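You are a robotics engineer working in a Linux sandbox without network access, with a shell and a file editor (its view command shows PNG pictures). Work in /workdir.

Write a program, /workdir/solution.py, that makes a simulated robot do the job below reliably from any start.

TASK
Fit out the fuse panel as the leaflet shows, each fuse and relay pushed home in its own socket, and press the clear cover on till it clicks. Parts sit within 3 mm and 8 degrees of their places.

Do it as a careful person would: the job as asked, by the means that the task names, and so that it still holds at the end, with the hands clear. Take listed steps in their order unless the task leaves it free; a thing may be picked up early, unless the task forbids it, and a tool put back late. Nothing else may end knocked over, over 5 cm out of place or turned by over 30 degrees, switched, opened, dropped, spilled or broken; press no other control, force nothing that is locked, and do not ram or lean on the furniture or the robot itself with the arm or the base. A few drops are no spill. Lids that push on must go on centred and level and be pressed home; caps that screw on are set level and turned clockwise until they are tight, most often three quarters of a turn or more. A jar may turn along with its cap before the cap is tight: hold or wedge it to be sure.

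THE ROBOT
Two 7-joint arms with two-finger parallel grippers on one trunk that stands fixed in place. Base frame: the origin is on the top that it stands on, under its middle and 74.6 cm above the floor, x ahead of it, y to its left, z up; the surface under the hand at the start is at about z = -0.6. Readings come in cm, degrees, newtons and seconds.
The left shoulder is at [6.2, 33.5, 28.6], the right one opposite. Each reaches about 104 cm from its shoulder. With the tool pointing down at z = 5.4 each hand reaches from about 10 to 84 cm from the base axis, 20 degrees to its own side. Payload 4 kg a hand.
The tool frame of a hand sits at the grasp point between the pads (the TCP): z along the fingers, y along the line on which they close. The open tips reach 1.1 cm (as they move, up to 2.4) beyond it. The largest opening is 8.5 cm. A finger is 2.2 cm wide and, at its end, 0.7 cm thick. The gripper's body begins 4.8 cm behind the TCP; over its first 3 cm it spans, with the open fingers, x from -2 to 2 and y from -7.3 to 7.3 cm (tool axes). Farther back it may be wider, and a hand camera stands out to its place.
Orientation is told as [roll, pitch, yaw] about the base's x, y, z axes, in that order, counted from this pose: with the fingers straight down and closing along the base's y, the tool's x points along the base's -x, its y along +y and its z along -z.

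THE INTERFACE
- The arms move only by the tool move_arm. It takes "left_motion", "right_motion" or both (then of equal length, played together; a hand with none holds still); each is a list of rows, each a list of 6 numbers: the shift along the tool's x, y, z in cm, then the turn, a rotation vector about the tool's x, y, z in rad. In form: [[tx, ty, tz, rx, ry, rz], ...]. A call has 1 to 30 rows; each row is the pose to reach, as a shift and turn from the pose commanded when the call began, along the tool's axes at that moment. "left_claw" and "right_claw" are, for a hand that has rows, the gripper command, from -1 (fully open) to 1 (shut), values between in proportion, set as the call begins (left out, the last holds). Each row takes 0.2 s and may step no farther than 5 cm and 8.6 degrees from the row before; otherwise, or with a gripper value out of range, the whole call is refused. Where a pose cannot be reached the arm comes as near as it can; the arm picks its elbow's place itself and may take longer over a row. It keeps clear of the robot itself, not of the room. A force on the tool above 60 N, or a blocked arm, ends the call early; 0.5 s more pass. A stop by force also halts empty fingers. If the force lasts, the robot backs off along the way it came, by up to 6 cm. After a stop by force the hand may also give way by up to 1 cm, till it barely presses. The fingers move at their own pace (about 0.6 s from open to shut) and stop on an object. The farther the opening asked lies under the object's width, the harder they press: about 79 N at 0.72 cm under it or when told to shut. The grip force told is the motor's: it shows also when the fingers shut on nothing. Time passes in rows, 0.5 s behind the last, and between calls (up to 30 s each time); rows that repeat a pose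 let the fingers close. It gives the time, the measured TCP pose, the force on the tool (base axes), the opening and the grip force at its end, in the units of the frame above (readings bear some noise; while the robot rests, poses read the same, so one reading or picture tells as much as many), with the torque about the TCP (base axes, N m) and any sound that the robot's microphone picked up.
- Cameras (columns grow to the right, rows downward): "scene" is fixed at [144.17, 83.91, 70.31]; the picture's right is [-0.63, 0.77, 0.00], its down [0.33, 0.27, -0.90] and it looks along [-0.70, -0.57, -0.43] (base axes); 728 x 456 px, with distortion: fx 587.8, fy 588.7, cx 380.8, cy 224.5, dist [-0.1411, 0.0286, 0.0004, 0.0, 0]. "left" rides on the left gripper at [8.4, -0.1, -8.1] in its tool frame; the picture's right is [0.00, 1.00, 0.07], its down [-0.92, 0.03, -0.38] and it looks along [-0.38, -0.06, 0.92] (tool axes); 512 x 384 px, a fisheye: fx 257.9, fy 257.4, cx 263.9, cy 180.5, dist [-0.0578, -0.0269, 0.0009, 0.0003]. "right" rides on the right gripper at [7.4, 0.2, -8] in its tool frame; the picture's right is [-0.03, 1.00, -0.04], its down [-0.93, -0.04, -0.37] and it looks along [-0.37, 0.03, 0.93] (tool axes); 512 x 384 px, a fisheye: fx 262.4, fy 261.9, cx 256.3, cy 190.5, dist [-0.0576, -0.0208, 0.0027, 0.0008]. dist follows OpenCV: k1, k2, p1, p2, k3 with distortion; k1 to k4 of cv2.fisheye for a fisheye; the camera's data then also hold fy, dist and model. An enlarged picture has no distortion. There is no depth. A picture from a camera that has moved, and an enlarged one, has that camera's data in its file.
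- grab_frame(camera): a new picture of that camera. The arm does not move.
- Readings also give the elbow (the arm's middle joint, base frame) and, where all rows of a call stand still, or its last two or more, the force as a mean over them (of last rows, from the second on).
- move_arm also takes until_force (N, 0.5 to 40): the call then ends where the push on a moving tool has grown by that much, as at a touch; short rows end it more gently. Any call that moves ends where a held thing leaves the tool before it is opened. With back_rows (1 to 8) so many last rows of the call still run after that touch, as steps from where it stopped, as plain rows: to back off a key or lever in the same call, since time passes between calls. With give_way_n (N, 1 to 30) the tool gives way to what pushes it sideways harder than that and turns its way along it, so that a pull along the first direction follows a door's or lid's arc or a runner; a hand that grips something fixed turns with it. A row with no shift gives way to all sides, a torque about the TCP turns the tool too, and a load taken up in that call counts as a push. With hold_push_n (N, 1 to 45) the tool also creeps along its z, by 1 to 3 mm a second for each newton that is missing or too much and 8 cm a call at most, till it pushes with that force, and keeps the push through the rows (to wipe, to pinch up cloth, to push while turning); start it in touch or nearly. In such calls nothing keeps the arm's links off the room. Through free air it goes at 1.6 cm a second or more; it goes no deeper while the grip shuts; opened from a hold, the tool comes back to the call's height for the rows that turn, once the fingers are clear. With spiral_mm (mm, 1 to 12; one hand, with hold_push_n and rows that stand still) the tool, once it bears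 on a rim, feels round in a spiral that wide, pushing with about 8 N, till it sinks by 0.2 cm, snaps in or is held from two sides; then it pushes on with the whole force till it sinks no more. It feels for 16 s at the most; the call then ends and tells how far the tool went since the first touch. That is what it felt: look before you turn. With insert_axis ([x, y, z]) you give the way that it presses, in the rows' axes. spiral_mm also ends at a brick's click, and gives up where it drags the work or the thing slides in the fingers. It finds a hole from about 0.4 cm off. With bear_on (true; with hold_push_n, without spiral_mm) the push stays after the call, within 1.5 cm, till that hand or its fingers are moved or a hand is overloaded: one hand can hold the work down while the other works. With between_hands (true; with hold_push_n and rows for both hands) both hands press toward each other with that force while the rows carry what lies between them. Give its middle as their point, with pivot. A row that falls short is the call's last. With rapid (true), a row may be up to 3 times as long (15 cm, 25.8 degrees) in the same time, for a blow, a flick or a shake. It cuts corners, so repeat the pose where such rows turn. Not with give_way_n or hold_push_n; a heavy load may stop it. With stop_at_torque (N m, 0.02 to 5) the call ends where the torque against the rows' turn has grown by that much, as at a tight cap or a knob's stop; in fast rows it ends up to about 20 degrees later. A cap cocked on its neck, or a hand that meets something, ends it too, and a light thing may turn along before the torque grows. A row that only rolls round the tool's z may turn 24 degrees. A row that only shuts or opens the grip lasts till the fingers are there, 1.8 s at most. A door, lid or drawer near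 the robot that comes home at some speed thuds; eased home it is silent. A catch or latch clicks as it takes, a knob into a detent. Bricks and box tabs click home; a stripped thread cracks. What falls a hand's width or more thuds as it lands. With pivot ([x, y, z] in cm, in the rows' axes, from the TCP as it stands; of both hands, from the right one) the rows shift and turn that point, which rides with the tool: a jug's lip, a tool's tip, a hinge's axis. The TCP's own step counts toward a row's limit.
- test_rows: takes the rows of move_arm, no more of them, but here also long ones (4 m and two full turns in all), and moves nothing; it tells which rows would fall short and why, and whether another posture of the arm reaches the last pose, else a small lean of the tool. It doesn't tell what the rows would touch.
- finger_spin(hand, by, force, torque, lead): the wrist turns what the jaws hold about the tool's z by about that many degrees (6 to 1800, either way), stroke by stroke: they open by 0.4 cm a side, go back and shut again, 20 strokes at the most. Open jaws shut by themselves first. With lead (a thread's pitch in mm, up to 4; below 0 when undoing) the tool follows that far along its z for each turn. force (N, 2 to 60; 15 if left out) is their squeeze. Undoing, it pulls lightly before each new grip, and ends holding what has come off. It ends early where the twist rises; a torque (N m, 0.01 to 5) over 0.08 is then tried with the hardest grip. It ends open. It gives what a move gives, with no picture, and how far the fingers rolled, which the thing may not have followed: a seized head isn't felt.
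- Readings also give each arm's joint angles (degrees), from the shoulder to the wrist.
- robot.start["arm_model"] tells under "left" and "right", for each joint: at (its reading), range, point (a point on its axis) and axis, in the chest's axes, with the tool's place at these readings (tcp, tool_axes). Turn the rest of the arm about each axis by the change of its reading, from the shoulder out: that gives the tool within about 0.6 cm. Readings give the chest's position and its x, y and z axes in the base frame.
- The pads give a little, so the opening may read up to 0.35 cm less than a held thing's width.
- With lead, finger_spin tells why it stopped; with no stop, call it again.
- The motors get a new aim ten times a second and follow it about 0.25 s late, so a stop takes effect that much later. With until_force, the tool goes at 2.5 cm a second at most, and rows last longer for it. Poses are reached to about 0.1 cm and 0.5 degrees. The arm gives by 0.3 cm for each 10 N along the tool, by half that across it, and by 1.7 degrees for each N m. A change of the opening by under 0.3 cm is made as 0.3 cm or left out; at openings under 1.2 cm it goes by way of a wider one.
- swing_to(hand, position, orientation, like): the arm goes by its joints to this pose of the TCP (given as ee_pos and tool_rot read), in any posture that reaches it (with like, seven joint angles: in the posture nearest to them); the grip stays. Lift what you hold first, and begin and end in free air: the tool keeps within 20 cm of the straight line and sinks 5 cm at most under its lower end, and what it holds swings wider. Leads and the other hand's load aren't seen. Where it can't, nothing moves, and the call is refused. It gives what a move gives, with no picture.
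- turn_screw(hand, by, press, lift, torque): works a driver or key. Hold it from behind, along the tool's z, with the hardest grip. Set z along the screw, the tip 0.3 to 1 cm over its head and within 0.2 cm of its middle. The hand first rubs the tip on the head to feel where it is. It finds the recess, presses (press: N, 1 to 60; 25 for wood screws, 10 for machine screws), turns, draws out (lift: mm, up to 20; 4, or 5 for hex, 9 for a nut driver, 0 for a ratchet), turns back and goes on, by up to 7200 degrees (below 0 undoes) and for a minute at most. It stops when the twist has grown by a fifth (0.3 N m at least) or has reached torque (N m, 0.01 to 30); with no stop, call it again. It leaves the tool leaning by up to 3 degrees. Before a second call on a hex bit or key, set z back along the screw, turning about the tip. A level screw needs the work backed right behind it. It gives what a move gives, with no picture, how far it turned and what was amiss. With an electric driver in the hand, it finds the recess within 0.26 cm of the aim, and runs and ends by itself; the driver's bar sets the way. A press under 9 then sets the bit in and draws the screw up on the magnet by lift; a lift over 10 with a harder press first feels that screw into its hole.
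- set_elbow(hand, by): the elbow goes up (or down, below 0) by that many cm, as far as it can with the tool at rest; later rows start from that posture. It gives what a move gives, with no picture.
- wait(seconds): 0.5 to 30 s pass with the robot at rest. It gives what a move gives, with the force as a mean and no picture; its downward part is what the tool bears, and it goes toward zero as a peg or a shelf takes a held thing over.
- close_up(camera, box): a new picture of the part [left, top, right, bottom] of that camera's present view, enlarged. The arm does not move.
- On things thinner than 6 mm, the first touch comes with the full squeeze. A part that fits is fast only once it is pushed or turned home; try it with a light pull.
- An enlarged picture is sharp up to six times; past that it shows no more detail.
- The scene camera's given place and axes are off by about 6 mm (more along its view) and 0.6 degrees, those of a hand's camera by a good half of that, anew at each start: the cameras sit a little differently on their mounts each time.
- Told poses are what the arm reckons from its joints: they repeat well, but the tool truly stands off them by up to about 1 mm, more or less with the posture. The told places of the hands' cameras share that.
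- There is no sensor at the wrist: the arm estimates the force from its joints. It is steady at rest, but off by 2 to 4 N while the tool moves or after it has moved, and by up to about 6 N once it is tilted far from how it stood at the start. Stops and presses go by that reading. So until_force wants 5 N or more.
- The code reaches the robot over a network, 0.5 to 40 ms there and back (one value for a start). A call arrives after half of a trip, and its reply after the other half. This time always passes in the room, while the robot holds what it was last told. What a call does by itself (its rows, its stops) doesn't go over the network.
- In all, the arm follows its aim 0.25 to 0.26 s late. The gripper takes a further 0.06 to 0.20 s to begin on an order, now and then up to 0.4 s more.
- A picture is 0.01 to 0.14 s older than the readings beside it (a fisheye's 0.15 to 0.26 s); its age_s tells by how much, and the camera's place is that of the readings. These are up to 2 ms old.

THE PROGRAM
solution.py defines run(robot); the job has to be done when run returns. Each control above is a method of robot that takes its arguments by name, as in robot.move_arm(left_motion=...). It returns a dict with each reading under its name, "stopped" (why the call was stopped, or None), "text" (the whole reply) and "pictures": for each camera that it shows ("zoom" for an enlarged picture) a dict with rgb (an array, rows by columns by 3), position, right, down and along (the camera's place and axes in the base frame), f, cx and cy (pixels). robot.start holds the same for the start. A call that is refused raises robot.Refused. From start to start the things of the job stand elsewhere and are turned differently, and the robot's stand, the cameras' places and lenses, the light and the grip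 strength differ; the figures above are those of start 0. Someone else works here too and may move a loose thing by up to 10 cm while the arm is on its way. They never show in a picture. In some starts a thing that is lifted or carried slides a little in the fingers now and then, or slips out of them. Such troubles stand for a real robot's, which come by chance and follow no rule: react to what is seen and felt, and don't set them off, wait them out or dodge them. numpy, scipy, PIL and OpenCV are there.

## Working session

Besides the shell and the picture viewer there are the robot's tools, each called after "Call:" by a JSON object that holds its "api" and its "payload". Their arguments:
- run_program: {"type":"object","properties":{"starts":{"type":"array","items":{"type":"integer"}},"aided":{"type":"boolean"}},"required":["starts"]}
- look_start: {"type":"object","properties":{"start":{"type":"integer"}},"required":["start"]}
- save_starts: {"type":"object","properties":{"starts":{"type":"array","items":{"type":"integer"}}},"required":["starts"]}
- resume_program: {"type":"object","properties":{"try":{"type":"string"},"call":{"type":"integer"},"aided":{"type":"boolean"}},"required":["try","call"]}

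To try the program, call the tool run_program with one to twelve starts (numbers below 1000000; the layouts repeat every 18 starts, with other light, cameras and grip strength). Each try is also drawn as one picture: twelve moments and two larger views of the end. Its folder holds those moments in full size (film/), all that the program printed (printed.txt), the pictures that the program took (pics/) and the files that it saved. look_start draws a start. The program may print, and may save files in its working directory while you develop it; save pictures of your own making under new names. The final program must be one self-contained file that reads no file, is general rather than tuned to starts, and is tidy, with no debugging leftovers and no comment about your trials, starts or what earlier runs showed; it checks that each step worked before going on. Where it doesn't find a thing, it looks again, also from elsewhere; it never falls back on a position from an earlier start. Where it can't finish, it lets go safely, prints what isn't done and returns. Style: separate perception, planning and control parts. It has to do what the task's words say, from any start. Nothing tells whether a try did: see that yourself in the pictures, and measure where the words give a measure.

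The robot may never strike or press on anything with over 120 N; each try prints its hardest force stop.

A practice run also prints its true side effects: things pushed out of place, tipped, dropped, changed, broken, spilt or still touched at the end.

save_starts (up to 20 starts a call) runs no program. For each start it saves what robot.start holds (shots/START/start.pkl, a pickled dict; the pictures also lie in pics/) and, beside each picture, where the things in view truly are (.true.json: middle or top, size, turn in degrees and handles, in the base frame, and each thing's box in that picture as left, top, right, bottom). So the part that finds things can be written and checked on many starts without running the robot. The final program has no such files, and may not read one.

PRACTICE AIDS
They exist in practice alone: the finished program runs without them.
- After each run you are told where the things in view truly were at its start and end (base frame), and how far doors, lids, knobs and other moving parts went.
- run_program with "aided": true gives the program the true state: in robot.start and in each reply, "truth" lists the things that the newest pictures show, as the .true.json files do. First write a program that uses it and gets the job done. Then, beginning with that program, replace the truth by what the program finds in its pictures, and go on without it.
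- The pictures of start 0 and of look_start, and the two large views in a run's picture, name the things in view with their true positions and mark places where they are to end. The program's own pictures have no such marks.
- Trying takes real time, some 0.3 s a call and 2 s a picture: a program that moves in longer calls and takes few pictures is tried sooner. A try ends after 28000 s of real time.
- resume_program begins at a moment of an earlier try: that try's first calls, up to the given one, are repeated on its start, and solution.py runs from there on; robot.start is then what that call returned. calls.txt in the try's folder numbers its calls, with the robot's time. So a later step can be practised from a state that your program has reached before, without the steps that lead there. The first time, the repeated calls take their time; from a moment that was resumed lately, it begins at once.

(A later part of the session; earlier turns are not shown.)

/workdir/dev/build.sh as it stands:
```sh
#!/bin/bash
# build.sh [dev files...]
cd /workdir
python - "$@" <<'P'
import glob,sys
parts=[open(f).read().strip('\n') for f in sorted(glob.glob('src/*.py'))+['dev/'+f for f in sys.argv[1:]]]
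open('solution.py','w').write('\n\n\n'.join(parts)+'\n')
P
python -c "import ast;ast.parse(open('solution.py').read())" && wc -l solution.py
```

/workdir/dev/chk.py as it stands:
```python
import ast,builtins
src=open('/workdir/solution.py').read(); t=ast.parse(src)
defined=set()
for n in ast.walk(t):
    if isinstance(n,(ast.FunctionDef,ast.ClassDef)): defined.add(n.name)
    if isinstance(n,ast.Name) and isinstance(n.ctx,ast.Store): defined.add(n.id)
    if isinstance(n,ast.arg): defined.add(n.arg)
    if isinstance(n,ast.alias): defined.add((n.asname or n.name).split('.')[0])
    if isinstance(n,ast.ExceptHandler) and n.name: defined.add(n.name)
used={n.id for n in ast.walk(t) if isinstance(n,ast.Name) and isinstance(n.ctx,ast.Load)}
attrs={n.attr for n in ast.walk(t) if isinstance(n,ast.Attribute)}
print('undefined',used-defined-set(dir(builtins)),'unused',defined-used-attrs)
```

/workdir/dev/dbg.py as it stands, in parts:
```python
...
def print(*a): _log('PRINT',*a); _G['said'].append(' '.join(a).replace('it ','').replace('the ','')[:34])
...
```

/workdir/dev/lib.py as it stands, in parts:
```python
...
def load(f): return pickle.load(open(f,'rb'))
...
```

View /workdir/runs/026_start69/film.png

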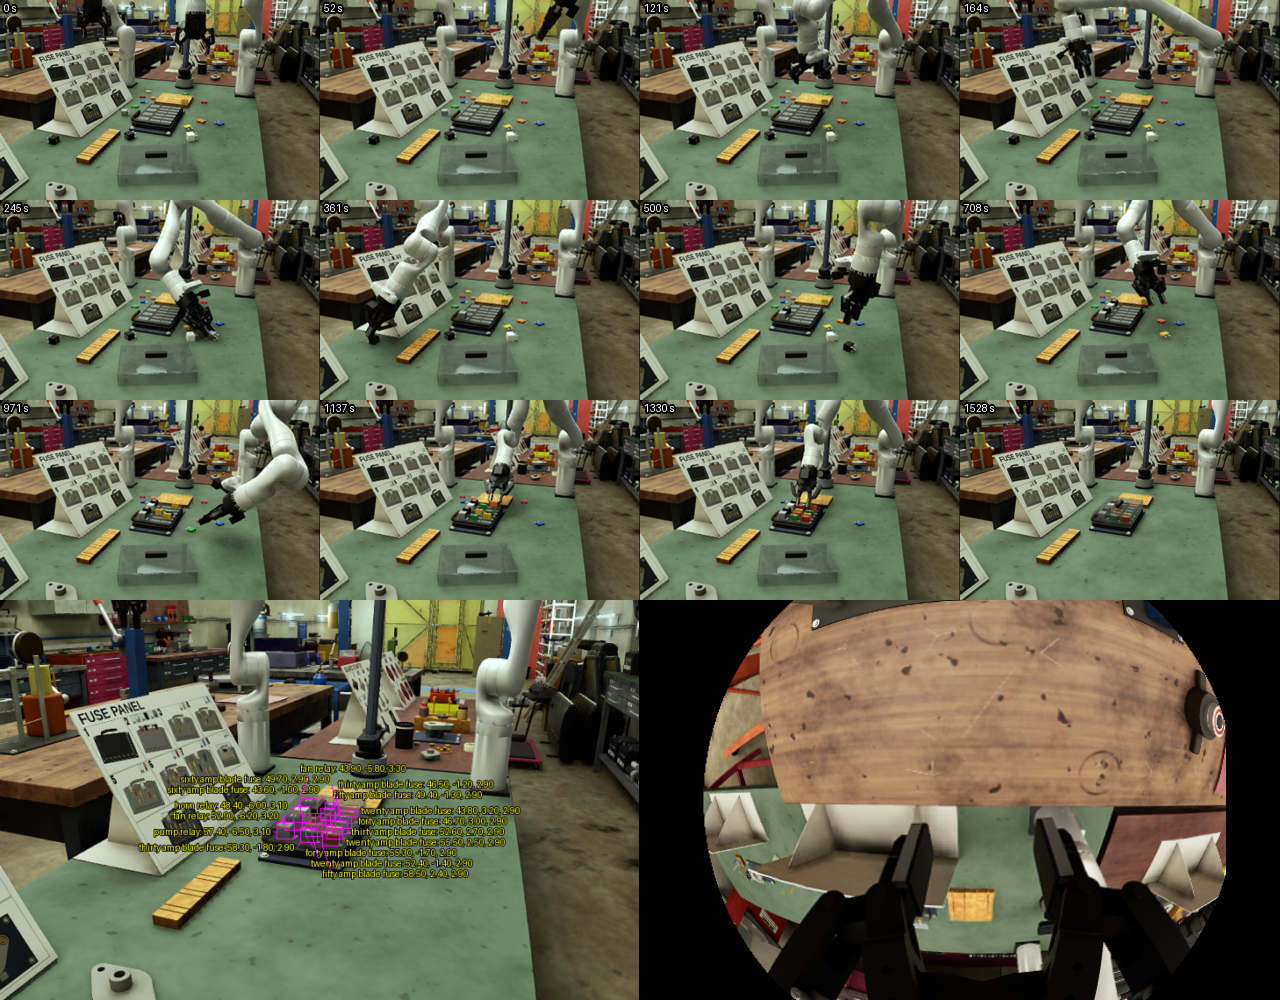

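```bash
cd /workdir && sed -n 238,256p runs/026_start69/log.txt | cut -c1-210; sed -n 178,192p runs/026_start69/log.txt | cut -c1-210; grep -n "def press" -A32 src/40_arm.py
```

```text
293 t=554.1 move_arm left {'left_claw': 1.0} -> [43.78, -5.75, 9.5] [-0.1, -0.1, 86.8] F[1.3, 1.8, -0.3] op 0.0 59.7 q[25, 50, -39, 82, 34, 60, 22] []
294 t=555.0 move_arm left {} -> [43.79, -5.74, 8.03] [0.0, -0.1, 86.8] F[0.2, 2.0, -0.3] op 0.0 59.4 q[25, 51, -38, 83, 35, 58, 22] []
295 t=555.7 move_arm left {} -> [43.81, -5.75, 7.82] [-0.1, -0.1, 86.8] F[0.0, 1.7, -0.9] op 0.0 59.2 q[25, 51, -38, 83, 35, 58, 22] []
296 t=556.4 move_arm left {} -> [43.82, -5.77, 7.8] [-0.2, 0.0, 86.8] F[-0.3, 2.4, 2.6] op 0.0 64.9 q[25, 51, -38, 83, 35, 58, 22] []
297 t=557.1 move_arm left {} -> [43.82, -5.78, 7.8] [-0.3, 0.0, 86.8] F[-0.2, 4.0, 6.3] op 0.0 64.3 q[25, 51, -38, 83, 35, 58, 22] []
298 t=557.8 move_arm left {} -> [43.83, -5.8, 7.8] [-0.3, -0.1, 86.8] F[-1.0, 4.9, 9.7] op 0.0 65.4 q[25, 51, -38, 83, 35, 58, 22] []
299 t=558.5 move_arm left {} -> [43.84, -5.8, 7.79] [-0.4, -0.1, 86.8] F[-1.3, 4.8, 14.4] op 0.0 64.9 q[25, 51, -38, 83, 35, 58, 22] []
300 t=559.2 move_arm left {} -> [43.86, -5.8, 7.79] [-0.5, 0.0, 86.8] F[-1.3, 4.2, 17.4] op 0.0 64.5 q[25, 51, -38, 83, 35, 57, 22] []
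301 t=559.9 move_arm left {} -> [43.84, -5.78, 7.78] [-0.6, 0.2, 86.8] F[-0.8, 3.7, 20.1] op 0.0 64.9 q[25, 51, -38, 84, 35, 57, 21] []
302 t=560.6 move_arm left {} -> [43.84, -5.78, 7.72] [-0.7, 0.2, 86.8] F[-0.9, 3.8, 22.7] op 0.0 64.9 q[25, 51, -38, 84, 35, 57, 21] []
303 t=561.3 move_arm left {} -> [43.82, -5.79, 7.7] [-0.8, 0.1, 86.8] F[-0.5, 5.1, 26.4] op 0.0 64.8 q[25, 51, -38, 84, 35, 57, 21] []
304 t=562.0 move_arm left {} -> [43.78, -5.78, 7.68] [-1.0, 0.2, 86.8] F[-0.2, 5.1, 29.1] op 0.0 65.3 q[25, 51, -38, 84, 35, 56, 21] []
305 t=562.7 move_arm left {} -> [43.81, -5.75, 7.4] [-0.9, 0.4, 86.8] F[-0.5, 2.7, 28.1] op 0.0 64.6 q[25, 51, -38, 84, 35, 56, 21] ['heard: snap']
306 t=563.6 move_arm left {} -> [43.72, -5.81, 7.42] [-0.1, 0.0, 86.8] F[0.4, 1.2, -1.4] op 0.0 59.5 q[25, 52, -39, 83, 36, 58, 21] []
## press 0.06 29.1 True
307 t=565.1 move_arm left {} -> [43.78, -5.78, 16.46] [-0.1, 0.0, 86.8] F[0.1, 0.8, -0.6] op 0.0 59.5 q[24, 45, -42, 78, 31, 69, 25] []
## plan horn [63.3 12.3  0.3] left relocate y tilt 0 skew 0 cost 3
308 t=571.4 swing_to left {'position': [63.34, 12.3, 12.88], 'like': [11.36, 50.66, -18.91, 62.02, 15.52, 69.66, 38.28]} -> [63.34, 12.36, 12.85] [0.1, 0.0, 112.8] F[1.3, 2.2, -0.1] op 0.0 59.8 q[11, 51, -18, 6
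309 t=572.9 move_arm left {'left_claw': 0.05} -> [63.28, 12.34, 8.88] [0.1, 0.0, 112.8] F[0.4, 1.1, 0.2] op 4.0 0.1 q[12, 54, -18, 65, 16, 63, 38] []
238 t=464.3 move_arm left {} -> [52.79, -6.37, 7.81] [0.1, 0.0, 86.7] F[-0.4, 1.3, 0.8] op 0.0 61.9 q[47, 53, 16, 66, -14, 62, 62] []
239 t=465.0 move_arm left {} -> [52.79, -6.36, 7.8] [0.0, 0.0, 86.7] F[-1.3, 2.9, 5.3] op 0.0 64.7 q[47, 53, 16, 66, -14, 62, 62] []
240 t=465.7 move_arm left {} -> [52.79, -6.33, 7.79] [-0.1, 0.1, 86.7] F[-1.8, 2.6, 7.5] op 0.0 64.4 q[47, 53, 16, 67, -14, 62, 62] []
241 t=466.4 move_arm left {} -> [52.79, -6.31, 7.81] [-0.2, 0.2, 86.7] F[-1.6, 3.4, 10.3] op 0.0 64.9 q[47, 53, 16, 67, -14, 62, 62] []
242 t=467.1 move_arm left {} -> [52.79, -6.29, 7.81] [-0.4, 0.3, 86.7] F[-0.8, 3.0, 12.6] op 0.0 65.0 q[47, 53, 16, 67, -14, 61, 63] []
243 t=467.8 move_arm left {} -> [52.8, -6.29, 7.8] [-0.4, 0.3, 86.7] F[-1.6, 3.8, 15.5] op 0.0 64.8 q[47, 53, 16, 67, -14, 61, 63] []
244 t=468.5 move_arm left {} -> [52.77, -6.27, 7.79] [-0.6, 0.5, 86.7] F[-0.9, 3.6, 19.4] op 0.0 64.9 q[47, 53, 16, 68, -14, 61, 63] []
245 t=469.2 move_arm left {} -> [52.78, -6.27, 7.76] [-0.7, 0.5, 86.7] F[-1.3, 4.0, 22.2] op 0.0 65.1 q[47, 53, 16, 68, -14, 60, 63] []
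246 t=469.9 move_arm left {} -> [52.82, -6.26, 7.73] [-0.7, 0.5, 86.7] F[-2.0, 4.7, 25.0] op 0.0 64.9 q[47, 53, 16, 68, -14, 60, 63] []
247 t=470.6 move_arm left {} -> [52.8, -6.25, 7.69] [-0.8, 0.6, 86.7] F[-1.3, 4.5, 27.4] op 0.0 64.7 q[47, 53, 16, 68, -14, 60, 63] []
248 t=471.3 move_arm left {} -> [52.76, -6.26, 7.66] [-1.0, 0.6, 86.7] F[-1.3, 5.1, 30.4] op 0.0 64.5 q[48, 53, 16, 68, -14, 60, 63] []
249 t=472.0 move_arm left {} -> [52.74, -6.27, 7.32] [-1.0, 0.6, 86.7] F[-1.0, 4.5, 29.4] op 0.0 64.6 q[48, 53, 16, 68, -14, 59, 63] ['heard: snap']
250 t=472.9 move_arm left {} -> [52.77, -6.3, 7.34] [0.1, 0.0, 86.7] F[0.8, 1.5, 0.4] op 0.0 59.1 q[47, 54, 15, 66, -14, 62, 62] []
## press 0.02 30.4 True
251 t=474.4 move_arm left {} -> [52.79, -6.28, 16.36] [0.0, 0.0, 86.7] F[0.8, 1.3, -2.0] op 0.0 59.5 q[47, 48, 15, 60, -12, 73, 60] []
99:    def press(self, goal, is_enough):
100-        """Goes down through a pose, step by step, till the height above it and the push are enough; then eases off.
101-
102-        The arm yields sideways under the load, and would tip what it presses on; each step makes up for that.
103-        Tells at which height it has ended.
104-        """
105-        self.stopped, free_force = None, self.force
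106-        for _ in range(30):
107-            miss, force = (goal - self.tool)[:3, 3], self.force - free_force
108-            if self.stopped or is_enough(-miss[2], force[2]):
109-                break
110-            aim = shifted(self.aim, 0.7 * (miss + 0.02 * force * (force[2] > 5)) * [1, 1, 0] - 0.23 * Z)
111-            self.move(aim)
112-            self.aim = self.tool if self.stopped else aim
113-        height = (self.tool - goal)[2, 3]
114-        self.move(shifted(goal, height * Z), speed=8)
115-        return height
116-
117-    def pixel(self, point):
118-        return self.start_view.project(point, self.tool @ self.told_camera @ self.camera.mount)
119-
120-    def whole_view(self):
121-        return View(self.robot.grab_frame(camera=self.side)["pictures"][self.side], self.camera)
122-
123-    def enlarge(self, low, high):
124-        low, high = (np.clip(corner, 0, self.start_view.size) for corner in (low, high))
125-        if (high - low).min() < 16:
126-            raise Trouble("the place is out of the camera's view")
127-        reply = self.robot.close_up(camera=self.side, box=[float(v) for v in (*low, *high)])
128-        return View(reply["pictures"]["zoom"], self.camera)
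129-
130-    def close_up(self, point, radius):
131-        """An enlarged picture of a ball about a point."""
```

```bash
cd /workdir && cat > dev/t70.py <<'E'
import pickle,glob,sys,numpy as np
np.set_printoptions(suppress=True)
for run in sorted(glob.glob('runs/02[456]_*')):
    fs=sorted(glob.glob(run+'/v*.pkl'))
    if not fs: continue
    d=pickle.load(open(fs[-1],'rb')); T=d['truth']; 
    if not T: continue
    z=np.array([t['centre'][2] for t in T]); rel=np.array(['relay' in t['name'] for t in T])
    f=np.median(z[~rel]) if (~rel).any() else 0
    print(run[5:], len(T), (z[~rel]-f).round(2).max(), (z[rel]-f).round(2), [t['tilt'] for t in T if t['tilt']>1])
E
python dev/t70.py
```

```text
024_start0 16 0.0 [0.2 0.2 0.2 0.2] []
024_start15 16 1.8 [3.6 0.8 0.8 0.8] [90, 90, 90, 90, 90, 90, 102, 90, 90, 90, 90, 90, 90, 90]
024_start20 16 0.1 [0.3 0.3 0.3 0.3] []
024_start24 16 0.0 [0.2 0.2 0.2 0.2] []
024_start29 16 0.05 [0.25 0.25 0.25 0.25] []
024_start3 16 0.1 [0.2 0.3 0.2 0.2] []
024_start30 16 0.6 [0.3 0.4 0.3 0.2] [90]
024_start4 16 0.1 [0.2 0.3 0.3 0.2] []
024_start5 16 0.0 [0.2 0.2 0.2 0.3] []
024_start9 16 0.1 [0.3 0.3 0.3 0.3] []
025_start15 16 1.8 [3.6 1.4 0.8 3.6] [90, 90, 90, 90, 90, 90, 102, 90, 90, 90, 90, 180, 90]
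025_start19 16 0.0 [0.2 0.2 0.2 0.2] []
025_start21 16 0.0 [0.2 0.2 0.2 0.2] []
025_start25 16 0.0 [0.2 0.2 0.2 0.2] []
025_start26 16 0.1 [0.2 0.3 0.3 0.4] []
025_start28 16 0.0 [0.3 0.3 0.3 0.2] []
025_start30 16 0.0 [0.2 0.2 0.2 0.3] []
025_start31 16 0.1 [0.2 0.2 0.2 0.2] []
025_start32 16 0.1 [0.2 0.2 0.2 0.2] [2]
025_start33 16 0.0 [0.2 0.2 0.2 0.2] []
025_start34 16 0.0 [0.2 0.2 0.2 0.2] []
025_start35 16 4.8 [ 0.3  0.3 -2.5  0.3] [2, 90, 90, 90, 90]
026_start15 16 0.0 [0.2 0.2 0.2 0.2] []
026_start35 16 0.1 [0.3 0.3 0.4 0.3] []
026_start40 16 0.0 [0.2 0.2 0.2 0.2] []
026_start51 16 0.0 [0.2 0.2 0.2 0.2] []
026_start53 16 0.1 [0.3 0.3 0.4 0.3] []
026_start69 16 0.0 [0.2 0.3 0.2 0.4] [2]
```

```bash
cd /workdir && cat src/00_head.py src/10_view.py src/11_panel.py src/12_colour.py
```

```text
"""Fit out the fuse panel: the relays, the fuses by rising rating, then the clear cover.

Lengths are in cm, forces in N, angles in radians unless a name says degrees.
A pose is a 4 x 4 matrix in the robot's base frame.
"""
import collections
import functools
import itertools

import cv2
import numpy as np
from scipy import ndimage
from scipy.optimize import least_squares, linear_sum_assignment
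from scipy.sparse import csr_matrix
from scipy.sparse.csgraph import dijkstra
from scipy.spatial.transform import Rotation

X, Y, Z = np.eye(3)
TOOL_DOWN = np.diag([-1.0, 1.0, -1.0])


class Trouble(Exception):
    """A step did not work out; the message says what was seen or felt."""


# ======================================================================================
# Geometry
# ======================================================================================

def pose(axes=np.eye(3), position=(0.0, 0.0, 0.0)):
    axes, position = np.asarray(axes, float), np.asarray(position, float)
    out = np.zeros(np.broadcast_shapes(axes.shape[:-2], position.shape[:-1]) + (4, 4))
    out[..., :3, :3], out[..., :3, 3], out[..., 3, 3] = axes, position, 1.0
    return out


def inverse(frame):
    return np.linalg.inv(frame)


def shifted(frame, shift):
    """The pose moved by a shift given in base axes."""
    return pose(frame[..., :3, :3], frame[..., :3, 3] + shift)


def transform(frame, points):
    """Points (m, 3) of one or many frames, in the base frame: (..., m, 3)."""
    return np.asarray(points, float) @ np.swapaxes(frame[..., :3, :3], -1, -2) + frame[..., None, :3, 3]


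def rotation(vectors):
    vectors = np.array(vectors, float)
    return Rotation.from_rotvec(vectors.reshape(-1, 3)).as_matrix().reshape(vectors.shape[:-1] + (3, 3))


def turn(axis, degrees):
    return rotation(np.multiply.outer(np.radians(degrees), axis))


def rotation_vector(axes):
    return Rotation.from_matrix(axes).as_rotvec()


def difference(a, b):
    """Distance and angle in degrees between two poses."""
    angle = np.linalg.norm(rotation_vector(a[:3, :3].T @ b[:3, :3]))
    return np.linalg.norm(a[:3, 3] - b[:3, 3]), np.degrees(angle)


def norm(vectors):
    return np.linalg.norm(vectors, axis=-1)


def unit(vectors):
    return vectors / np.maximum(norm(vectors), 1e-9)[..., None]


def grid(*values):
    """All combinations of the values, one to a row."""
    return np.stack(np.meshgrid(*values, indexing="ij"), -1).reshape(-1, len(values)).astype(float)


def sheet(frame, xs, ys, z=0.0):
    """Points of a plane of the frame, laid out as a picture: rows by ys, columns by xs."""
    return transform(frame, grid(ys, xs, [z])[:, [1, 0, 2]]).reshape(len(ys), len(xs), 3)


class Box:
    """A box about a frame's origin, grown all round by a radius."""

    def __init__(self, frame, half, radius=0.0):
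        self.frame, self.half, self.radius = frame, np.asarray(half, float), radius

    @classmethod
    def between(cls, frame, low, high, radius=0.0):
        low, high = np.asarray(low, float), np.asarray(high, float)
        return cls(frame @ pose(position=(low + high) / 2), np.abs(high - low) / 2, radius)

    @classmethod
    def rod(cls, a, b, radius):
        a, b = np.asarray(a, float), np.asarray(b, float)
        axes = np.linalg.svd((b - a)[:, None])[0]
        return cls(pose(axes, (a + b) / 2), [norm(b - a) / 2, 0, 0], radius)

    def distance(self, points):
        over = np.abs((points - self.frame[:3, 3]) @ self.frame[:3, :3]) - self.half
        return norm(np.maximum(over, 0)) + np.minimum(over.max(-1), 0) - self.radius

    def grown(self, margin):
        return Box(self.frame, self.half, self.radius + margin)

    def surface(self, spacing):
        points = grid(*[np.linspace(-h, h, int(np.ceil(2 * h / spacing)) + 1) for h in self.half])
        return transform(self.frame, points[(np.abs(points) > self.half - 1e-6).any(1)])
# ======================================================================================
# Perception: pictures
# ======================================================================================

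class Camera:
    """What calibration finds out about a camera: the correction to its told pose, and its colours."""

    def __init__(self):
        self.mount = np.eye(4)
        self.palette = None


class View:
    """A picture with the data of its camera."""

    def __init__(self, picture, camera=None):
        self.rgb = np.ascontiguousarray(picture["rgb"], np.uint8)
        axes = np.array([picture["right"], picture["down"], picture["along"]], float).T
        self.told = pose(Rotation.from_matrix(axes).as_matrix(), picture["position"])
        self.camera = camera or Camera()
        self.focal = np.array([picture["f"], picture.get("fy", picture["f"])], float)
        self.centre = np.array([picture["cx"], picture["cy"]], float) - 0.5
        self.fisheye = picture.get("model") == "fisheye"
        self.distortion = picture.get("dist")
        self.size = np.array(self.rgb.shape[1::-1])

    @property
    def frame(self):
        return self.told @ self.camera.mount

    @property
    def position(self):
        return self.frame[:3, 3]

    def project(self, points, frame=None):
        frame = self.frame if frame is None else frame
        local = (points - frame[:3, 3]) @ frame[:3, :3]
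        flat = local[..., :2] / np.maximum(local[..., 2:], 1e-3)
        if self.distortion is not None:
            radius = np.maximum(norm(flat)[..., None], 1e-9)
            bent = np.arctan(radius) if self.fisheye else radius
            square = np.minimum(bent, 1.3) ** 2
            terms = self.distortion if self.fisheye else self.distortion[:2]
            flat = flat * bent / radius * (1 + sum(k * square ** (i + 1) for i, k in enumerate(terms)))
        return flat * self.focal + self.centre

    def rays(self, pixels):
        """Directions of pixels of an enlarged picture, which has no distortion."""
        flat = (np.asarray(pixels, float) - self.centre) / self.focal
        return unit(np.concatenate([flat, np.ones_like(flat[..., :1])], -1)) @ self.frame[:3, :3].T

    def on_level(self, pixels, height):
        rays = self.rays(pixels)
        return self.position + rays * (height - self.position[2]) / np.minimum(rays[..., 2:], -1e-3)

    def shows(self, pixels, border=1):
        return ((pixels >= border) & (pixels <= self.size - 1 - border)).all(-1)

    def sample(self, image, points):
        """Values of an image of this view at points in the room, and which of them it shows."""
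        pixels = self.project(points)
        flat = np.clip(pixels, -9, 9999).reshape(-1, 2).astype(np.float32)
        table = np.resize(flat, (len(flat) // 1024 + 1, 1024, 2))
        values = cv2.remap(image, table, None, cv2.INTER_LINEAR, borderMode=cv2.BORDER_REPLICATE)
        values = values.reshape((-1,) + image.shape[2:])[:len(flat)]
        return values.reshape(pixels.shape[:-1] + image.shape[2:]), self.shows(pixels)

    def grey(self):
        return self.rgb.astype(np.float32).mean(2)
# ======================================================================================
# Perception: the panel, which is also the target that the hand cameras are calibrated on
# ======================================================================================

# The kit's drawing sizes. The panel's frame is at the middle of its top, y towards the relays.
PANEL_HALF = (9.7, 6.9)
PANEL_HEIGHT = 3.41
LEDGE_DEPTH = 0.6
SOCKETS = np.array([(x, y, 0.0) for y in (-4.6, -0.3) for x in np.linspace(-7.5, 7.5, 6)]
                   + [(x, 4.5, 0.0) for x in np.linspace(-6.9, 6.9, 4)])
PAD_HALVES = np.array([(0.665, 1.615)] * 12 + [(1.42, 1.615)] * 4)
FIRST_LETTERS = {       # where each label begins, and its first letter in squares of 0.08 cm
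    "20 A": (-0.48, "+###+. #####+ +++### ..+##+ .+##++ +##+.. ####++ #####+ ......"),
    "30 A": (-0.48, "+###+. #####+ +++### ..###+ ..###+ +++### #####+ +###+. ......"),
    "40 A": (-0.48, "..+#+. .+###+ .####+ +####+ ###### ###### +++##+ ...++. ......"),
    "50 A": (-0.48, "+###+. ###++. ###+.+ #####+ +++### ++.### #####+ +###+. ......"),
    "60 A": (-0.48, ".###+. #####+ ##++++ #####+ ###### ##+### #####+ +###+. ......"),
    "pump": (-1.12, "+##++. #####+ ##.+## ##+### ####++ ##.... #+.... +..... ......"),
    "fan": (-0.88, "+####+ ###+++ ##+... ###+++ #####+ ##+... ##.... ++.... ......"),
    "horn": (-1.12, "+...++ #+..## ##.+## ###### ##++## #+..## #+..## +..... ......"),
}
RELAYS = ("pump", "fan", "horn")
PALE_RELAYS = ("pump", "horn")
FUSES = ("20 A", "30 A", "40 A", "50 A", "60 A")


class Panel:
    def __init__(self, position, yaw, scale):
        self.yaw, self.scale = yaw, scale
        self.frame = pose(rotation(yaw * Z), position)
        self.centre = self.frame[:3, 3]
        self.bench = self.centre[2] - PANEL_HEIGHT * scale

    def place(self, points):
        """Points of the drawing, in the base frame."""
        return np.asarray(points, float) * self.scale @ self.frame[:3, :3].T + self.centre

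    def socket(self, index):
        """The frame of a socket; the index after the last one is the cover's place."""
        if index == len(SOCKETS):
            return self.frame @ pose(turn(Z, 90))
        return pose(self.frame[:3, :3], self.place(SOCKETS[index]))

    def boxes(self):
        """The block with the sockets, its ledge, base plate, bolts and cable."""
        blocks = [((0, 0), PANEL_HALF, 0), ((0, 0), (10.1, 7.3), -LEDGE_DEPTH), ((0, 0), (12.15, 8.0), -2.62)]
        blocks += [(bolt, (0.55, 0.55), -2.05) for bolt in grid((-11.25, 11.25), (-7.05, 7.05))]
        cable = self.place([(-6, 7, -1.6), (-6, 9, -1.7), (-2, 10.8, -2.7), (4.6, 10.8, -2.75)])
        return [Box.between(self.frame, np.r_[np.subtract(middle, half), -PANEL_HEIGHT] * self.scale,
                            np.r_[np.add(middle, half), top] * self.scale) for middle, half, top in blocks
                ] + [Box.rod(a, b, 0.65 * self.scale) for a, b in zip(cable, cable[1:])]


def panel_drawing(step):
    """The panel's top from above: dark, with light pads and a label in front of each."""
    xs, ys = np.meshgrid(*[np.arange(-13, 13.001, step)] * 2)
    image = np.zeros(xs.shape, np.float32)
    for (x, y, _), (half_x, half_y) in zip(SOCKETS, PAD_HALVES):
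        image[(abs(xs - x) < half_x) & (abs(ys - y) < half_y)] = 1.0
        image[(abs(xs - x) < 0.75 * half_x) & (abs(ys - y + 2.02) < 0.32)] = 0.9
    top = (abs(xs) < PANEL_HALF[0]) & (abs(ys) < PANEL_HALF[1])
    return image, top.astype(np.float32)


def match_panel(view, centre, reach, cell, yaws_deg, scales):
    """The best match of the drawing within a reach of the centre: its score and the panel."""
    steps = np.arange(-reach - 13, reach + 13, cell)
    points = sheet(pose(position=centre), steps, steps)
    blur = 0.4 * cell * view.focal[0] / norm(view.position - centre)
    image, shown = view.sample(np.sqrt(cv2.GaussianBlur(view.grey(), (0, 0), blur)), points)
    image[~shown] = np.median(image)
    drawing, top = panel_drawing(0.1)
    drawing = cv2.GaussianBlur(drawing, (0, 0), 5 * cell)
    half = int(13 / cell)
    best = (-1.0, None)
    for yaw, scale in itertools.product(yaws_deg, scales):
        warp = cv2.getRotationMatrix2D((130, 130), -float(yaw), 0.1 * scale / cell)
        warp[:, 2] += half - 130
        wanted, mask = (cv2.warpAffine(a, warp, (2 * half + 1,) * 2) for a in (drawing, top))
        wanted = (wanted - (wanted * mask).sum() / mask.sum()) * mask
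        product, total, squares = (cv2.matchTemplate(a, b, cv2.TM_CCORR)
                                   for a, b in ((image, wanted), (image, mask), (image ** 2, mask)))
        spread = np.maximum(squares - total ** 2 / mask.sum(), 0.3 * mask.sum())
        _, score, _, (column, row) = cv2.minMaxLoc(product / np.sqrt(spread * (wanted ** 2).sum()))
        if score > best[0]:
            best = (score, Panel(points[row + half, column + half], np.radians(yaw), scale))
    return best


def search_panel(view, centre=(50.0, 0.0, 2.7), reach=50):
    """Looks for the panel anywhere in a view; the place is only as good as the guessed height."""
    _, rough = match_panel(view, np.array(centre), reach, 0.4, range(0, 360, 5), (0.9, 0.97, 1.04))
    yaws = np.degrees(rough.yaw) + np.add.outer([0, 180], np.arange(-4, 4.1, 1.0)).ravel()
    return match_panel(view, rough.centre, 3, 0.15, yaws, rough.scale * np.linspace(0.94, 1.06, 9))


def peak(profiles, offsets):
    """The offset at which each profile is highest, between samples, and its height."""
    index = np.clip(profiles.argmax(-1), 1, len(offsets) - 2)
    before, at, after = (np.take_along_axis(profiles, index[..., None] + k, -1)[..., 0] for k in (-1, 0, 1))
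    between = np.clip(0.5 * (before - after) / np.minimum(before - 2 * at + after, -1e-6), -1, 1)
    return offsets[index] + between * (offsets[1] - offsets[0]), at


def pad_pixels(view, panel):
    """The sockets whose pads the view shows whole, and the pixels of their middles."""
    grey, offsets = view.grey(), np.arange(-0.24, 0.241, 0.01)
    indices, pixels = [], []
    for index, (middle, (half_x, half_y)) in enumerate(zip(SOCKETS, PAD_HALVES)):
        sides = ((X, Y, half_x, half_y), (-X, Y, half_x, half_y), (Y, X, half_y, half_x), (-Y, X, half_y, half_x))
        points = [middle + out * (far + offsets[:, None, None]) + along * np.linspace(0.2 - wide, wide - 0.2, 20)[:, None]
                  for out, along, far, wide in sides]
        values, shown = view.sample(grey, panel.place(points))
        pad_grey = np.median(values[:2, :8])
        profiles = np.minimum(values, pad_grey).mean(2) / max(pad_grey, 1.0)
        edges, strengths = peak(-ndimage.gaussian_filter1d(profiles, 2, order=1), offsets)
        true_size = max(abs(edges[0] + edges[1]), abs(edges[2] + edges[3])) < 0.12
        if shown.all() and true_size and strengths.min() > 0.008:
            indices.append(index)
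            shift = (X * (edges[0] - edges[1]) + Y * (edges[2] - edges[3])) / 2
            pixels.append(view.project(panel.place(middle + shift)))
    return np.array(indices, int), np.reshape(pixels, (-1, 2))


def sight_panel(view, panel):
    """Finds the pads in a view that is not calibrated yet: (view, indices, pixels) or None."""
    score, seen = match_panel(view, panel.centre, 4, 0.12, np.degrees(panel.yaw) + np.arange(-2.4, 2.5, 0.8),
                              panel.scale * np.linspace(0.95, 1.05, 9))
    indices, pixels = pad_pixels(view, seen)
    return (view, indices, pixels) if score > 0.5 and len(indices) >= 6 else None


def small_move(values):
    """A pose from a shift in cm and a rotation vector in degrees."""
    return pose(rotation(np.radians(values[..., 3:])), values[..., :3])


def calibrate(sightings, panel):
    """Fits the panel and each camera's mount to the sightings, given by camera.

    Each picture may be a little off its told pose. Returns the panel and the mounts by camera.
    """
    seen = [(k, *sighting) for k, camera in enumerate(sightings) for sighting in sightings[camera]]
    usual = np.r_[np.ones(6 * len(sightings)), np.tile([0.05] * 3 + [0.04] * 3, len(seen))]

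    def unpack(values):
        moves = small_move(values[5:].reshape(-1, 6))
        return Panel(values[:3], values[3], values[4]), moves[:len(sightings)], moves[len(sightings):]

    def errors(values):
        fitted, mounts, offsets = unpack(values)
        out = [values[5:] / usual]
        for (k, view, indices, pixels), offset in zip(seen, offsets):
            miss = view.project(fitted.place(SOCKETS[indices]), view.told @ offset @ mounts[k]) - pixels
            out.append(miss.ravel() / 0.15)
        return np.concatenate(out)

    first = np.r_[panel.centre, panel.yaw, panel.scale, 0 * usual]
    rough = least_squares(errors, first, max_nfev=8)
    fitted, mounts, _ = unpack(least_squares(errors, rough.x, loss="soft_l1", f_scale=2, max_nfev=10).x)
    return fitted, dict(zip(sightings, mounts))


def label_match(view, panel, index, kind):
    """How well the label in front of a socket matches a kind of part."""
    left, letter = FIRST_LETTERS[kind]
    letter = np.array([[".+#".index(c) for c in row] for row in letter.split()], np.float32)
    letter = cv2.resize(letter, None, fx=4, fy=4)
    points = sheet(pose(position=SOCKETS[index]), left + np.arange(-0.11, 0.6, 0.02), np.arange(-1.57, -2.52, -0.02))
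    return cv2.matchTemplate(view.sample(view.grey(), panel.place(points))[0], letter, cv2.TM_CCOEFF_NORMED).max()


def label_views(views, panel, index):
    corners = panel.place(SOCKETS[index] + grid([-1.4, 1.4], [-2.6, -1.5], [0]))
    return [view for view in views if view.shows(view.project(corners)).all()]


def read_labels(views, panel):
    """The kind of part that each socket's label asks for."""
    labels = []
    for index, socket in enumerate(SOCKETS):
        showing = label_views(views, panel, index)
        if not showing:
            raise Trouble("a socket's label is hidden")
        labels.append(max(RELAYS if socket[1] > 0 else FUSES,
                          key=lambda kind: sum(label_match(view, panel, index, kind) for view in showing)))
    return labels
# ======================================================================================
# Perception: colours
# ======================================================================================

HUES_DEG = {"20 A": -86, "30 A": -142, "40 A": -64, "50 A": -2, "60 A": 147}


def ramp(values, low, high):
    return np.clip((values - low) / (high - low), 0, 1)


def tones(rgb):
    """Logarithms of red over green, blue over green, and the brightness."""
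    logs = np.log(np.asarray(rgb, np.float32) + 10)
    return np.stack([logs[..., 0] - logs[..., 1], logs[..., 2] - logs[..., 1], logs.max(-1)], -1)


def hue_gap(a_deg, b_deg):
    return np.abs((a_deg - b_deg + 180) % 360 - 180)


class Palette:
    """How one camera shows white and the bench, measured on the pads and beside the panel."""

    def __init__(self, views, panel):
        def measure(points):
            samples = [view.sample(view.rgb, panel.place(points)) for view in views]
            return np.median(tones(np.vstack([rgb[shown] for rgb, shown in samples])), 0)[:2]

        self.white = measure(SOCKETS) + np.float32([0.03, -0.04])
        self.bench = measure(grid(range(-14, 15), (-14, -12, -10, 13, 15), [-PANEL_HEIGHT])) - self.white

    def bench_brightness(self, view):
        tone = tones(view.rgb[::6, ::6]).reshape(-1, 3)
        bench = norm(tone[:, :2] - self.white - self.bench) < 0.4 * norm(self.bench)
        return np.percentile(tone[bench if bench.mean() > 0.03 else slice(None), 2], 60)


class Colours:
    """What the pixels of a view, or of a patch of it, look like."""

    def __init__(self, view, rgb):
        palette, tone = view.camera.palette, tones(rgb)
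        self.chroma = tone[..., :2] - palette.white
        self.light = tone[..., 2] - palette.bench_brightness(view)
        self.strength = norm(self.chroma)
        self.hue = np.degrees(np.arctan2(self.chroma[..., 1], self.chroma[..., 0]))
        bench_strength = norm(palette.bench)
        self.washed_out = (rgb[..., 0] > 244) & (rgb[..., 2] < 228)
        self.vivid = np.where(self.washed_out, ramp(self.strength, 0.12, 0.22),
                              ramp(self.strength - bench_strength, 0.1, 0.3) * ramp(self.light, -0.9, -0.5))
        along = self.chroma @ unit(palette.bench)
        self.grey = ramp(self.strength, 0.26, 0.17) * np.maximum(ramp(along / bench_strength, 0.75, 0.4), ramp(self.light, 0.3, 0.45))
        self.pale = np.maximum(self.grey, rgb.min(-1) > 235) * ramp(self.light, -0.25, 0.05)
        self.dark = ramp(self.light, -0.3, -0.55) * ramp(self.strength, 0.45, 0.3)
        self.wood = (hue_gap(self.hue, -55) < 35) & (self.strength > 0.13) & (self.light > -0.45)
        across = np.sqrt(np.maximum(self.strength ** 2 - along ** 2, 0))
        self.bench = ((along > 0.6 * bench_strength) & (along < bench_strength + 0.2) & (across < 0.1)
                      & (np.abs(self.light + 0.1) < 0.45))

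    def mean_hue(self, mask):
        return np.degrees(np.arctan2(*self.chroma[mask].mean(0)[::-1]))

    def body(self, part):
        if part.is_fuse:
            return self.vivid * ramp(hue_gap(self.hue, part.hue) - 30 * self.washed_out, 24, 12)
        return self.pale if part.kind in PALE_RELAYS else self.dark
```

```bash
cd /workdir && cat src/41_workplace.py && sed -n 1,98p src/40_arm.py
```

```text
# ======================================================================================
# Control: moving about the workplace and looking at it
# ======================================================================================

class Workplace:
    """What is known of the bench, and the moves by which the robot gets to know it. One arm works at a time."""

    def __init__(self, robot):
        self.start_views = [View(picture) for picture in robot.start["pictures"].values()]
        self.arms = [Arm(robot, side) for side in ("left", "right")]
        self.arm = None
        self.stand = robot_stand([arm.kinematics.shoulder for arm in self.arms])
        self.fixtures = [Box.between(np.eye(4), (-60, -150, -20), (160, 150, 25))]      # until the bench is surveyed
        self.floor, self.racks = [], []
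        self.panel, self.labels, self.relay_words, self.sightings = None, [], {}, {}
        self.casts_deg = range(-15, 16, 5)
        self.loose, self.placed = [], {}

    def thing_boxes(self, without=None):
        return [box for thing in (*self.loose, *self.placed.values()) if thing is not without for box in thing.boxes(thing.frame)]

    def solids(self, without=None):
        """What is known exactly enough to tell what it hides: the panel with all that stands in it."""
        return self.panel.boxes() + [box for thing in self.placed.values() if thing is not without for box in thing.boxes(thing.frame)]

    def clutter(self, without=None, margin=0.0):
        return self.stand + [box.grown(margin) for box in self.fixtures] + self.thing_boxes(without)

    def obstacles(self, arm, without=None, margin=0.0):
        """What an arm has to keep clear of once it is the working one."""
        resting = [other for other in self.arms if other is not arm and other is not self.arm]
        return self.clutter(without, margin) + self.floor + [box for other in resting for box in other.bulk()]

    def go_to_any(self, arm, tools, costs):
        """Goes to the cheapest of the poses that can be reached, if any."""
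        boxes = self.obstacles(arm)
        free = gaps(boxes, carried(tools, arm.hand_balls)).min(1) > 2.0
        tools, costs = tools[free], costs[free]
        for _, k, joints in itertools.islice(best_postures(arm.kinematics, tools[:, None], costs, arm.joints, boxes), 4):
            try:
                arm.travel(tools[k], joints[0], boxes)
                return True
            except Trouble as trouble:
                print(f"Trying another way: {trouble}")
        return False

    def park(self, arm):
        spots = np.array([(22, 60, 42), (35, 55, 45)]) * [1, np.sign(arm.kinematics.shoulder[1]), 1]
        tools = pose(turn(Z, np.arange(0, 360, 30)) @ TOOL_DOWN, spots[:, None]).reshape(-1, 4, 4)
        self.go_to_any(arm, tools, np.repeat([0.0, 10.0], 12))

    def use(self, arm):
        """Makes an arm the working one; its camera is calibrated the first time."""
        if arm is not self.arm:
            self.park(next(other for other in self.arms if other is not arm))
            self.arm = arm
        if arm.camera.palette is None:
            self._sight_panel()
            self._calibrate()

    def look_from(self, side, target, distances, spare=4.0):
        """Brings the camera before a target, as nearly from the given side as it can."""
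        arm = self.arm
        tools, costs = view_poses(arm.camera_place, target, unit(side), distances)
        eyes = transform(tools, [arm.camera_place])[:, 0]
        clear = in_sight(eyes, target, self.stand, spare)
        if self.floor:
            clear &= in_sight(eyes, target + Z, self.fixtures, 0.0)
        arrived = self.go_to_any(arm, tools[clear], costs[clear])
        arm.wait()
        return arrived

    # ---- the panel

    def find_panel(self):
        score, self.panel = max((search_panel(view) for view in self.start_views), key=lambda found: found[0])
        for arm, spot in itertools.product(self.arms, ((50, 20, 0), (30, 0, 0), (60, 45, 0))):
            if score < 0.6:
                self.arm = arm
                if self.look_from(Z, np.multiply(spot, [1, np.sign(arm.kinematics.shoulder[1]), 1]), (60, 52)):
                    score, self.panel = search_panel(arm.whole_view())
                self.park(arm)
        if score < 0.6:
            raise Trouble("the fuse panel is nowhere to be seen")
        # The first arm is the one that stands nearer, and rather before the leaflet than behind it.
        self.arms.sort(key=lambda arm: norm(arm.kinematics.shoulder - self.panel.centre) + 0.3 * arm.kinematics.shoulder @ self.panel.frame[:3, 1])
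        self.arm = None
        self.use(self.arms[0])

    def _sight_panel(self):
        outward = unit((self.panel.centre - self.arm.kinematics.shoulder) * [1, 1, 0])
        sightings = self.sightings.setdefault(self.arm.camera, [])
        for azimuth_deg in (180, 90, 0, -90, -135, 135, 45, -45):
            if len(sightings) < 4 and self.look_from(Z + 0.7 * turn(Z, azimuth_deg) @ outward, self.panel.centre, (38, 44, 50, 56), 8):
                self._add_sighting()
        if len(sightings) < 3:
            raise Trouble("the panel's pads could not be made out")

    def _add_sighting(self):
        sighting = sight_panel(self.arm.close_up(self.panel.centre, 12.5), self.panel)
        if sighting:
            self.sightings[self.arm.camera].append(sighting)

    def _calibrate(self):
        self.panel, mounts = calibrate(self.sightings, self.panel)
        for camera, mount in mounts.items():
            camera.mount = mount
            camera.palette = Palette([view for view, _, _ in self.sightings[camera]], self.panel)

    def read_panel(self):
        if not self.look_from(Z, self.panel.centre, (36, 42, 50), 8):
            raise Trouble("the panel's labels could not be looked at")
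        views = [self.arm.close_up(spot, 6.0) for spot in self.panel.place(grid((-4.5, 4.5), (-4.5, 0.0), [0]))]
        self.labels = read_labels(views, self.panel) + ["cover"]
        self.relay_words = {kind: relay_word(views, self.panel, index) for index, kind in enumerate(self.labels) if kind in PALE_RELAYS}

    # ---- the loose things

    def survey(self, viewpoints):
        """Wide views of the bench round the panel, each from where most that is new can be seen."""
        arm, views = self.arm, []
        cells = self.panel.place(grid(range(-48, 49, 4), range(-32, 37, 4), [-PANEL_HEIGHT]))
        tools, times_seen = survey_poses(arm.camera_place, self.panel), np.zeros(len(cells))
        for _ in range(viewpoints):
            gain = covered(tools, arm.camera_place, cells) @ 0.45 ** times_seen
            if self.go_to_any(arm, tools, 25 * (1 - gain / gain.max())):
                arm.wait()
                views += arm.wide_views()
                eye = views[-1].position
                times_seen += covered(arm.tool, arm.camera_place, cells) & in_sight(eye, cells, self.stand + arm.bulk()[:2])
                tools = tools[norm(transform(tools, [arm.camera_place])[:, 0] - eye) > 10]
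                if not self.floor and covered(arm.tool, arm.camera_place, self.panel.centre[None])[0]:
                    self._add_sighting()
        return views

    def take_stock(self):
        """Finds the panel, what its labels ask for, the parts, the cover and all that is in the way."""
        self.find_panel()
        views = self.survey(7)
        self._calibrate()
        self.read_panel()
        panel = self.panel
        candidates = find_things(views, self.labels, panel, self.solids() + self.stand[:1])
        self.floor = [Box.between(np.eye(4), (-200, -200, -20), (200, 200, panel.bench + 0.05))]
        self.loose = choose_parts(candidates, self.labels, self.casts_deg)
        self._map_fixtures(views, [thing for thing in self.loose if thing.quality > 0.57 or thing.kind == "cover"])
        self._confirm(candidates + find_standing(views, self.labels, panel, self.racks), self.labels, [])
        if not any(thing.kind == "cover" for thing in self.loose):
            self.search("cover", None)
        self._map_fixtures(views, self.loose)
        self.casts_deg = [np.median([0] + [(thing.hue - HUES_DEG[thing.kind] + 180) % 360 - 180 for thing in self.loose if thing.is_fuse])]

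    def _map_fixtures(self, views, things):
        solids = self.stand + self.panel.boxes() + [box for thing in things for box in thing.boxes(thing.frame)]
        self.racks = find_racks(views, self.panel, solids)
        self.fixtures = self.panel.boxes() + self.racks + [Relief(views, self.panel, solids + self.racks)]

    def lies_squarely(self, thing):
        return any(abs(thing.centre[2] - self.panel.bench - rest[2, 3]) < 0.05 and abs(thing.frame[2, :3] @ rest[2, :3]) > 0.9995
                   for rest in thing.rests)

    def _is_plain(self, thing):
        """Whether the wide views leave no doubt about what a thing is and how it lies."""
        alone = min(box.distance(thing.centre) for box in self.clutter(thing)) > 3.0
        return thing.quality > 0.6 and alone and self.lies_squarely(thing) and thing.kind not in PALE_RELAYS

    def _confirm(self, candidates, kinds, others):
        """Chooses among the candidates, looking closely at each chosen one that is in doubt."""
        inspected = []
        while True:
            chosen = choose_parts(candidates, kinds, self.casts_deg)
            self.loose = chosen + others
            doubtful = [thing for thing in chosen if thing not in inspected and not self._is_plain(thing)]
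            if not doubtful:
                return chosen
            inspected.append(min(doubtful, key=lambda thing: norm(thing.centre - self.arm.tool[:3, 3])))
            self.inspect(inspected[-1])

    def inspect(self, thing, reach=1.3):
        """Looks at a thing from several sides, the first of them its top's, and finds its pose anew."""
        is_cover, views, fit = thing.kind == "cover", [], (0.0, thing.frame)
        first = unit(thing.frame[:3, 2] * [1, 1, 0] + 0.01 * (thing.centre - self.panel.centre) * [1, 1, 0])
        for azimuth_deg in (0, 100, -100):
            if self.look_from(Z + 0.8 * turn(Z, azimuth_deg) @ first, thing.centre, (34, 42, 50) if is_cover else (24, 32, 42, 52), 1.5):
                views.append(self.arm.close_up(thing.centre, thing.radius + reach))
                fit = fit_lying(views, thing, thing.centre, self.panel.bench, self.solids(), reach)
                if len(views) == 2 and fit[0] > (0.5 if is_cover else 0.66):
                    break
        if views and not is_cover:
            odd_fits = (fit_lying(views, thing, thing.centre, self.panel.bench, self.solids(), reach, oddly=True),
                        fit_anyhow(views, thing, thing.centre, self.solids() + [box.grown(-0.2) for box in self.floor]))
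            fit = lying_or_leaning(fit, max(odd_fits, key=lambda odd_fit: odd_fit[0]), 0.06)
        thing.quality, thing.frame = fit
        if views and thing.is_fuse:
            thing.hue = measure_hue(views, thing)
        if views and thing.kind in PALE_RELAYS and len(self.relay_words) == 2:
            thing.horn_evidence = horn_evidence(views, thing, self.relay_words)
        return views

    def search(self, kind, spot):
        """Looks for a missing thing, first round the spot where it last was, then all over the bench."""
        views, others, known = [], list(self.loose), [*self.loose, *self.placed.values()]
        for sides in ((X, -X), (Y, -Y), ()) if spot is not None else ((),):
            for side in sides:
                if self.look_from(Z + 0.35 * self.panel.frame[:3, :3] @ side, np.r_[spot[:2], self.panel.bench], (42, 50)):
                    views += self.arm.wide_views()
            if not sides:
                views = self.survey(9)
            region = Box(pose(position=spot), (0, 0, 60), 24) if sides else None
            candidates = [thing for on_panel in (False, True) for thing in
                          find_things(views, [kind], self.panel, self.panel.boxes() + self.stand[:1] + self.thing_boxes(), on_panel, region)]
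            candidates += [] if sides else find_standing(views, [kind], self.panel, self.racks)
            candidates = [thing for thing in candidates if all(norm(thing.centre - other.centre) > 1.9 for other in known)]
            if any(thing.quality > 0.46 and has_own_hue(thing, self.casts_deg) for thing in self._confirm(candidates, [kind], others)):
                return
            self.loose = list(others)
        raise Trouble("it is nowhere to be seen")
# ======================================================================================
# Control: one arm with its gripper and camera
# ======================================================================================

FULL_OPENING = 8.5


class Arm:
    def __init__(self, robot, side):
        self.robot, self.side = robot, side
        self.kinematics = Kinematics(robot.start, side)
        self.snapped = False
        self._read(robot.start)
        self.aim = self.tool
        self.start_view = View(robot.start["pictures"][side])
        self.told_camera = inverse(self.tool) @ self.start_view.told
        self.camera = Camera()
        self.load_balls = HAND_BALLS[:0]

    def _read(self, reply):
        self.tool = tool_pose(reply, self.side)
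        self.joints = np.radians(reply[f"{self.side}_joint angles"])
        self.opening = reply[f"{self.side}_opening"]
        self.squeeze = reply[f"{self.side}_finger_force"]
        self.force = np.array(reply[f"{self.side}_force"], float)
        self.stopped = reply.get("stopped")
        heard = " ".join(line for line in reply.get("text", "").split("\n") if "heard" in line)
        self.snapped |= "snap" in heard or "click" in heard

    @property
    def camera_place(self):
        return (self.told_camera @ self.camera.mount)[:3, 3]

    @property
    def hand_balls(self):
        spread = 1 + 0.16 * max(self.opening - 3.5, 0) * np.outer([2, 2, 1, 1] + [0] * 6, [0, 1, 0, 0])
        return np.vstack([HAND_BALLS * spread, self.load_balls])

    def bulk(self):
        """Boxes for the arm as it stands."""
        rods, tool = arm_rods(self.kinematics, self.joints)
        return [Box.rod(*rod) for rod in rods] + [Box.between(tool, (-3, -5, -15), (8, 5, 1), 2.5)]

    def wait(self, seconds=0.5):
        self._read(self.robot.wait(seconds=seconds))

    def travel(self, tool, joints, boxes):
        """Goes round the boxes, by the joints, to a pose in a given posture."""
        route = plan_route(self.kinematics, self.joints, joints, boxes, self.hand_balls)
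        if route is None:
            raise Trouble("no free way for the arm")
        stages = [stage for a, b in zip([self.joints] + route, route) for stage in swing_stages(self.kinematics, a, b)]
        for stage in stages[:-1]:
            self._swing(stage)
        self._swing(joints, tool)

    def _swing(self, joints, target=None, splits=3):
        """One swing or, if the robot finds no way for that, its two halves."""
        target = self.kinematics.forward(joints)[0] if target is None else target
        angles = Rotation.from_matrix(target[:3, :3] @ TOOL_DOWN).as_euler("xyz", degrees=True)
        try:
            self._read(self.robot.swing_to(hand=self.side, position=target[:3, 3].tolist(),
                                           orientation=angles.tolist(), like=np.degrees(joints).tolist()))
        except self.robot.Refused as refusal:
            if not splits:
                raise Trouble(f"a swing was refused: {refusal}") from None
            self._swing((self.joints + joints) / 2, None, splits - 1)
            self._swing(joints, target, splits - 1)
        self._settle_aim(target)
        if not self.arrived:
            raise Trouble(f"a swing fell short: {self.stopped}")

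    def _settle_aim(self, target):
        distance, degrees = difference(self.tool, target)
        self.arrived = not self.stopped and distance < 0.4 and degrees < 2.0
        self.aim = target if self.arrived else self.tool

    def move(self, target, opening=None, speed=15.0, rest=0, **options):
        """Goes straight to a pose at a speed in cm/s, then stands still for some rows."""
        step = inverse(self.aim) @ target
        row = np.r_[step[:3, 3], rotation_vector(step[:3, :3])]
        count = int(np.clip(np.ceil(max(norm(row[:3]) * 5 / speed, norm(row[3:]) / 0.13)), 1, 30 - rest))
        options[f"{self.side}_motion"] = [(row * min(k / count, 1)).tolist() for k in range(1, count + rest + 1)]
        if opening is not None:
            options[f"{self.side}_claw"] = float(np.clip(1 - 2 * opening / FULL_OPENING, -1, 1))
        try:
            self._read(self.robot.move_arm(**options))
        except self.robot.Refused as refusal:
            raise Trouble(f"a move was refused: {refusal}") from None
        self._settle_aim(target)

    def take_up_aim(self):
        """Sets the motors' aim to where the tool stands, so that it no longer bears on anything."""
        self._swing(self.joints, self.tool, 0)

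    def set_opening(self, opening):
        self.move(self.aim, opening)
```

```bash
cd /workdir && dev/build.sh && python dev/chk.py; grep -nE "truth|pickle|open\(|_log|TODO" solution.py; cp solution.py dev/final_v1.py; md5sum solution.py
```

```text
2312 solution.py
undefined set() unused {'run', '_'}
9cd87de216847679b049c98b6012cf9d  solution.py
```

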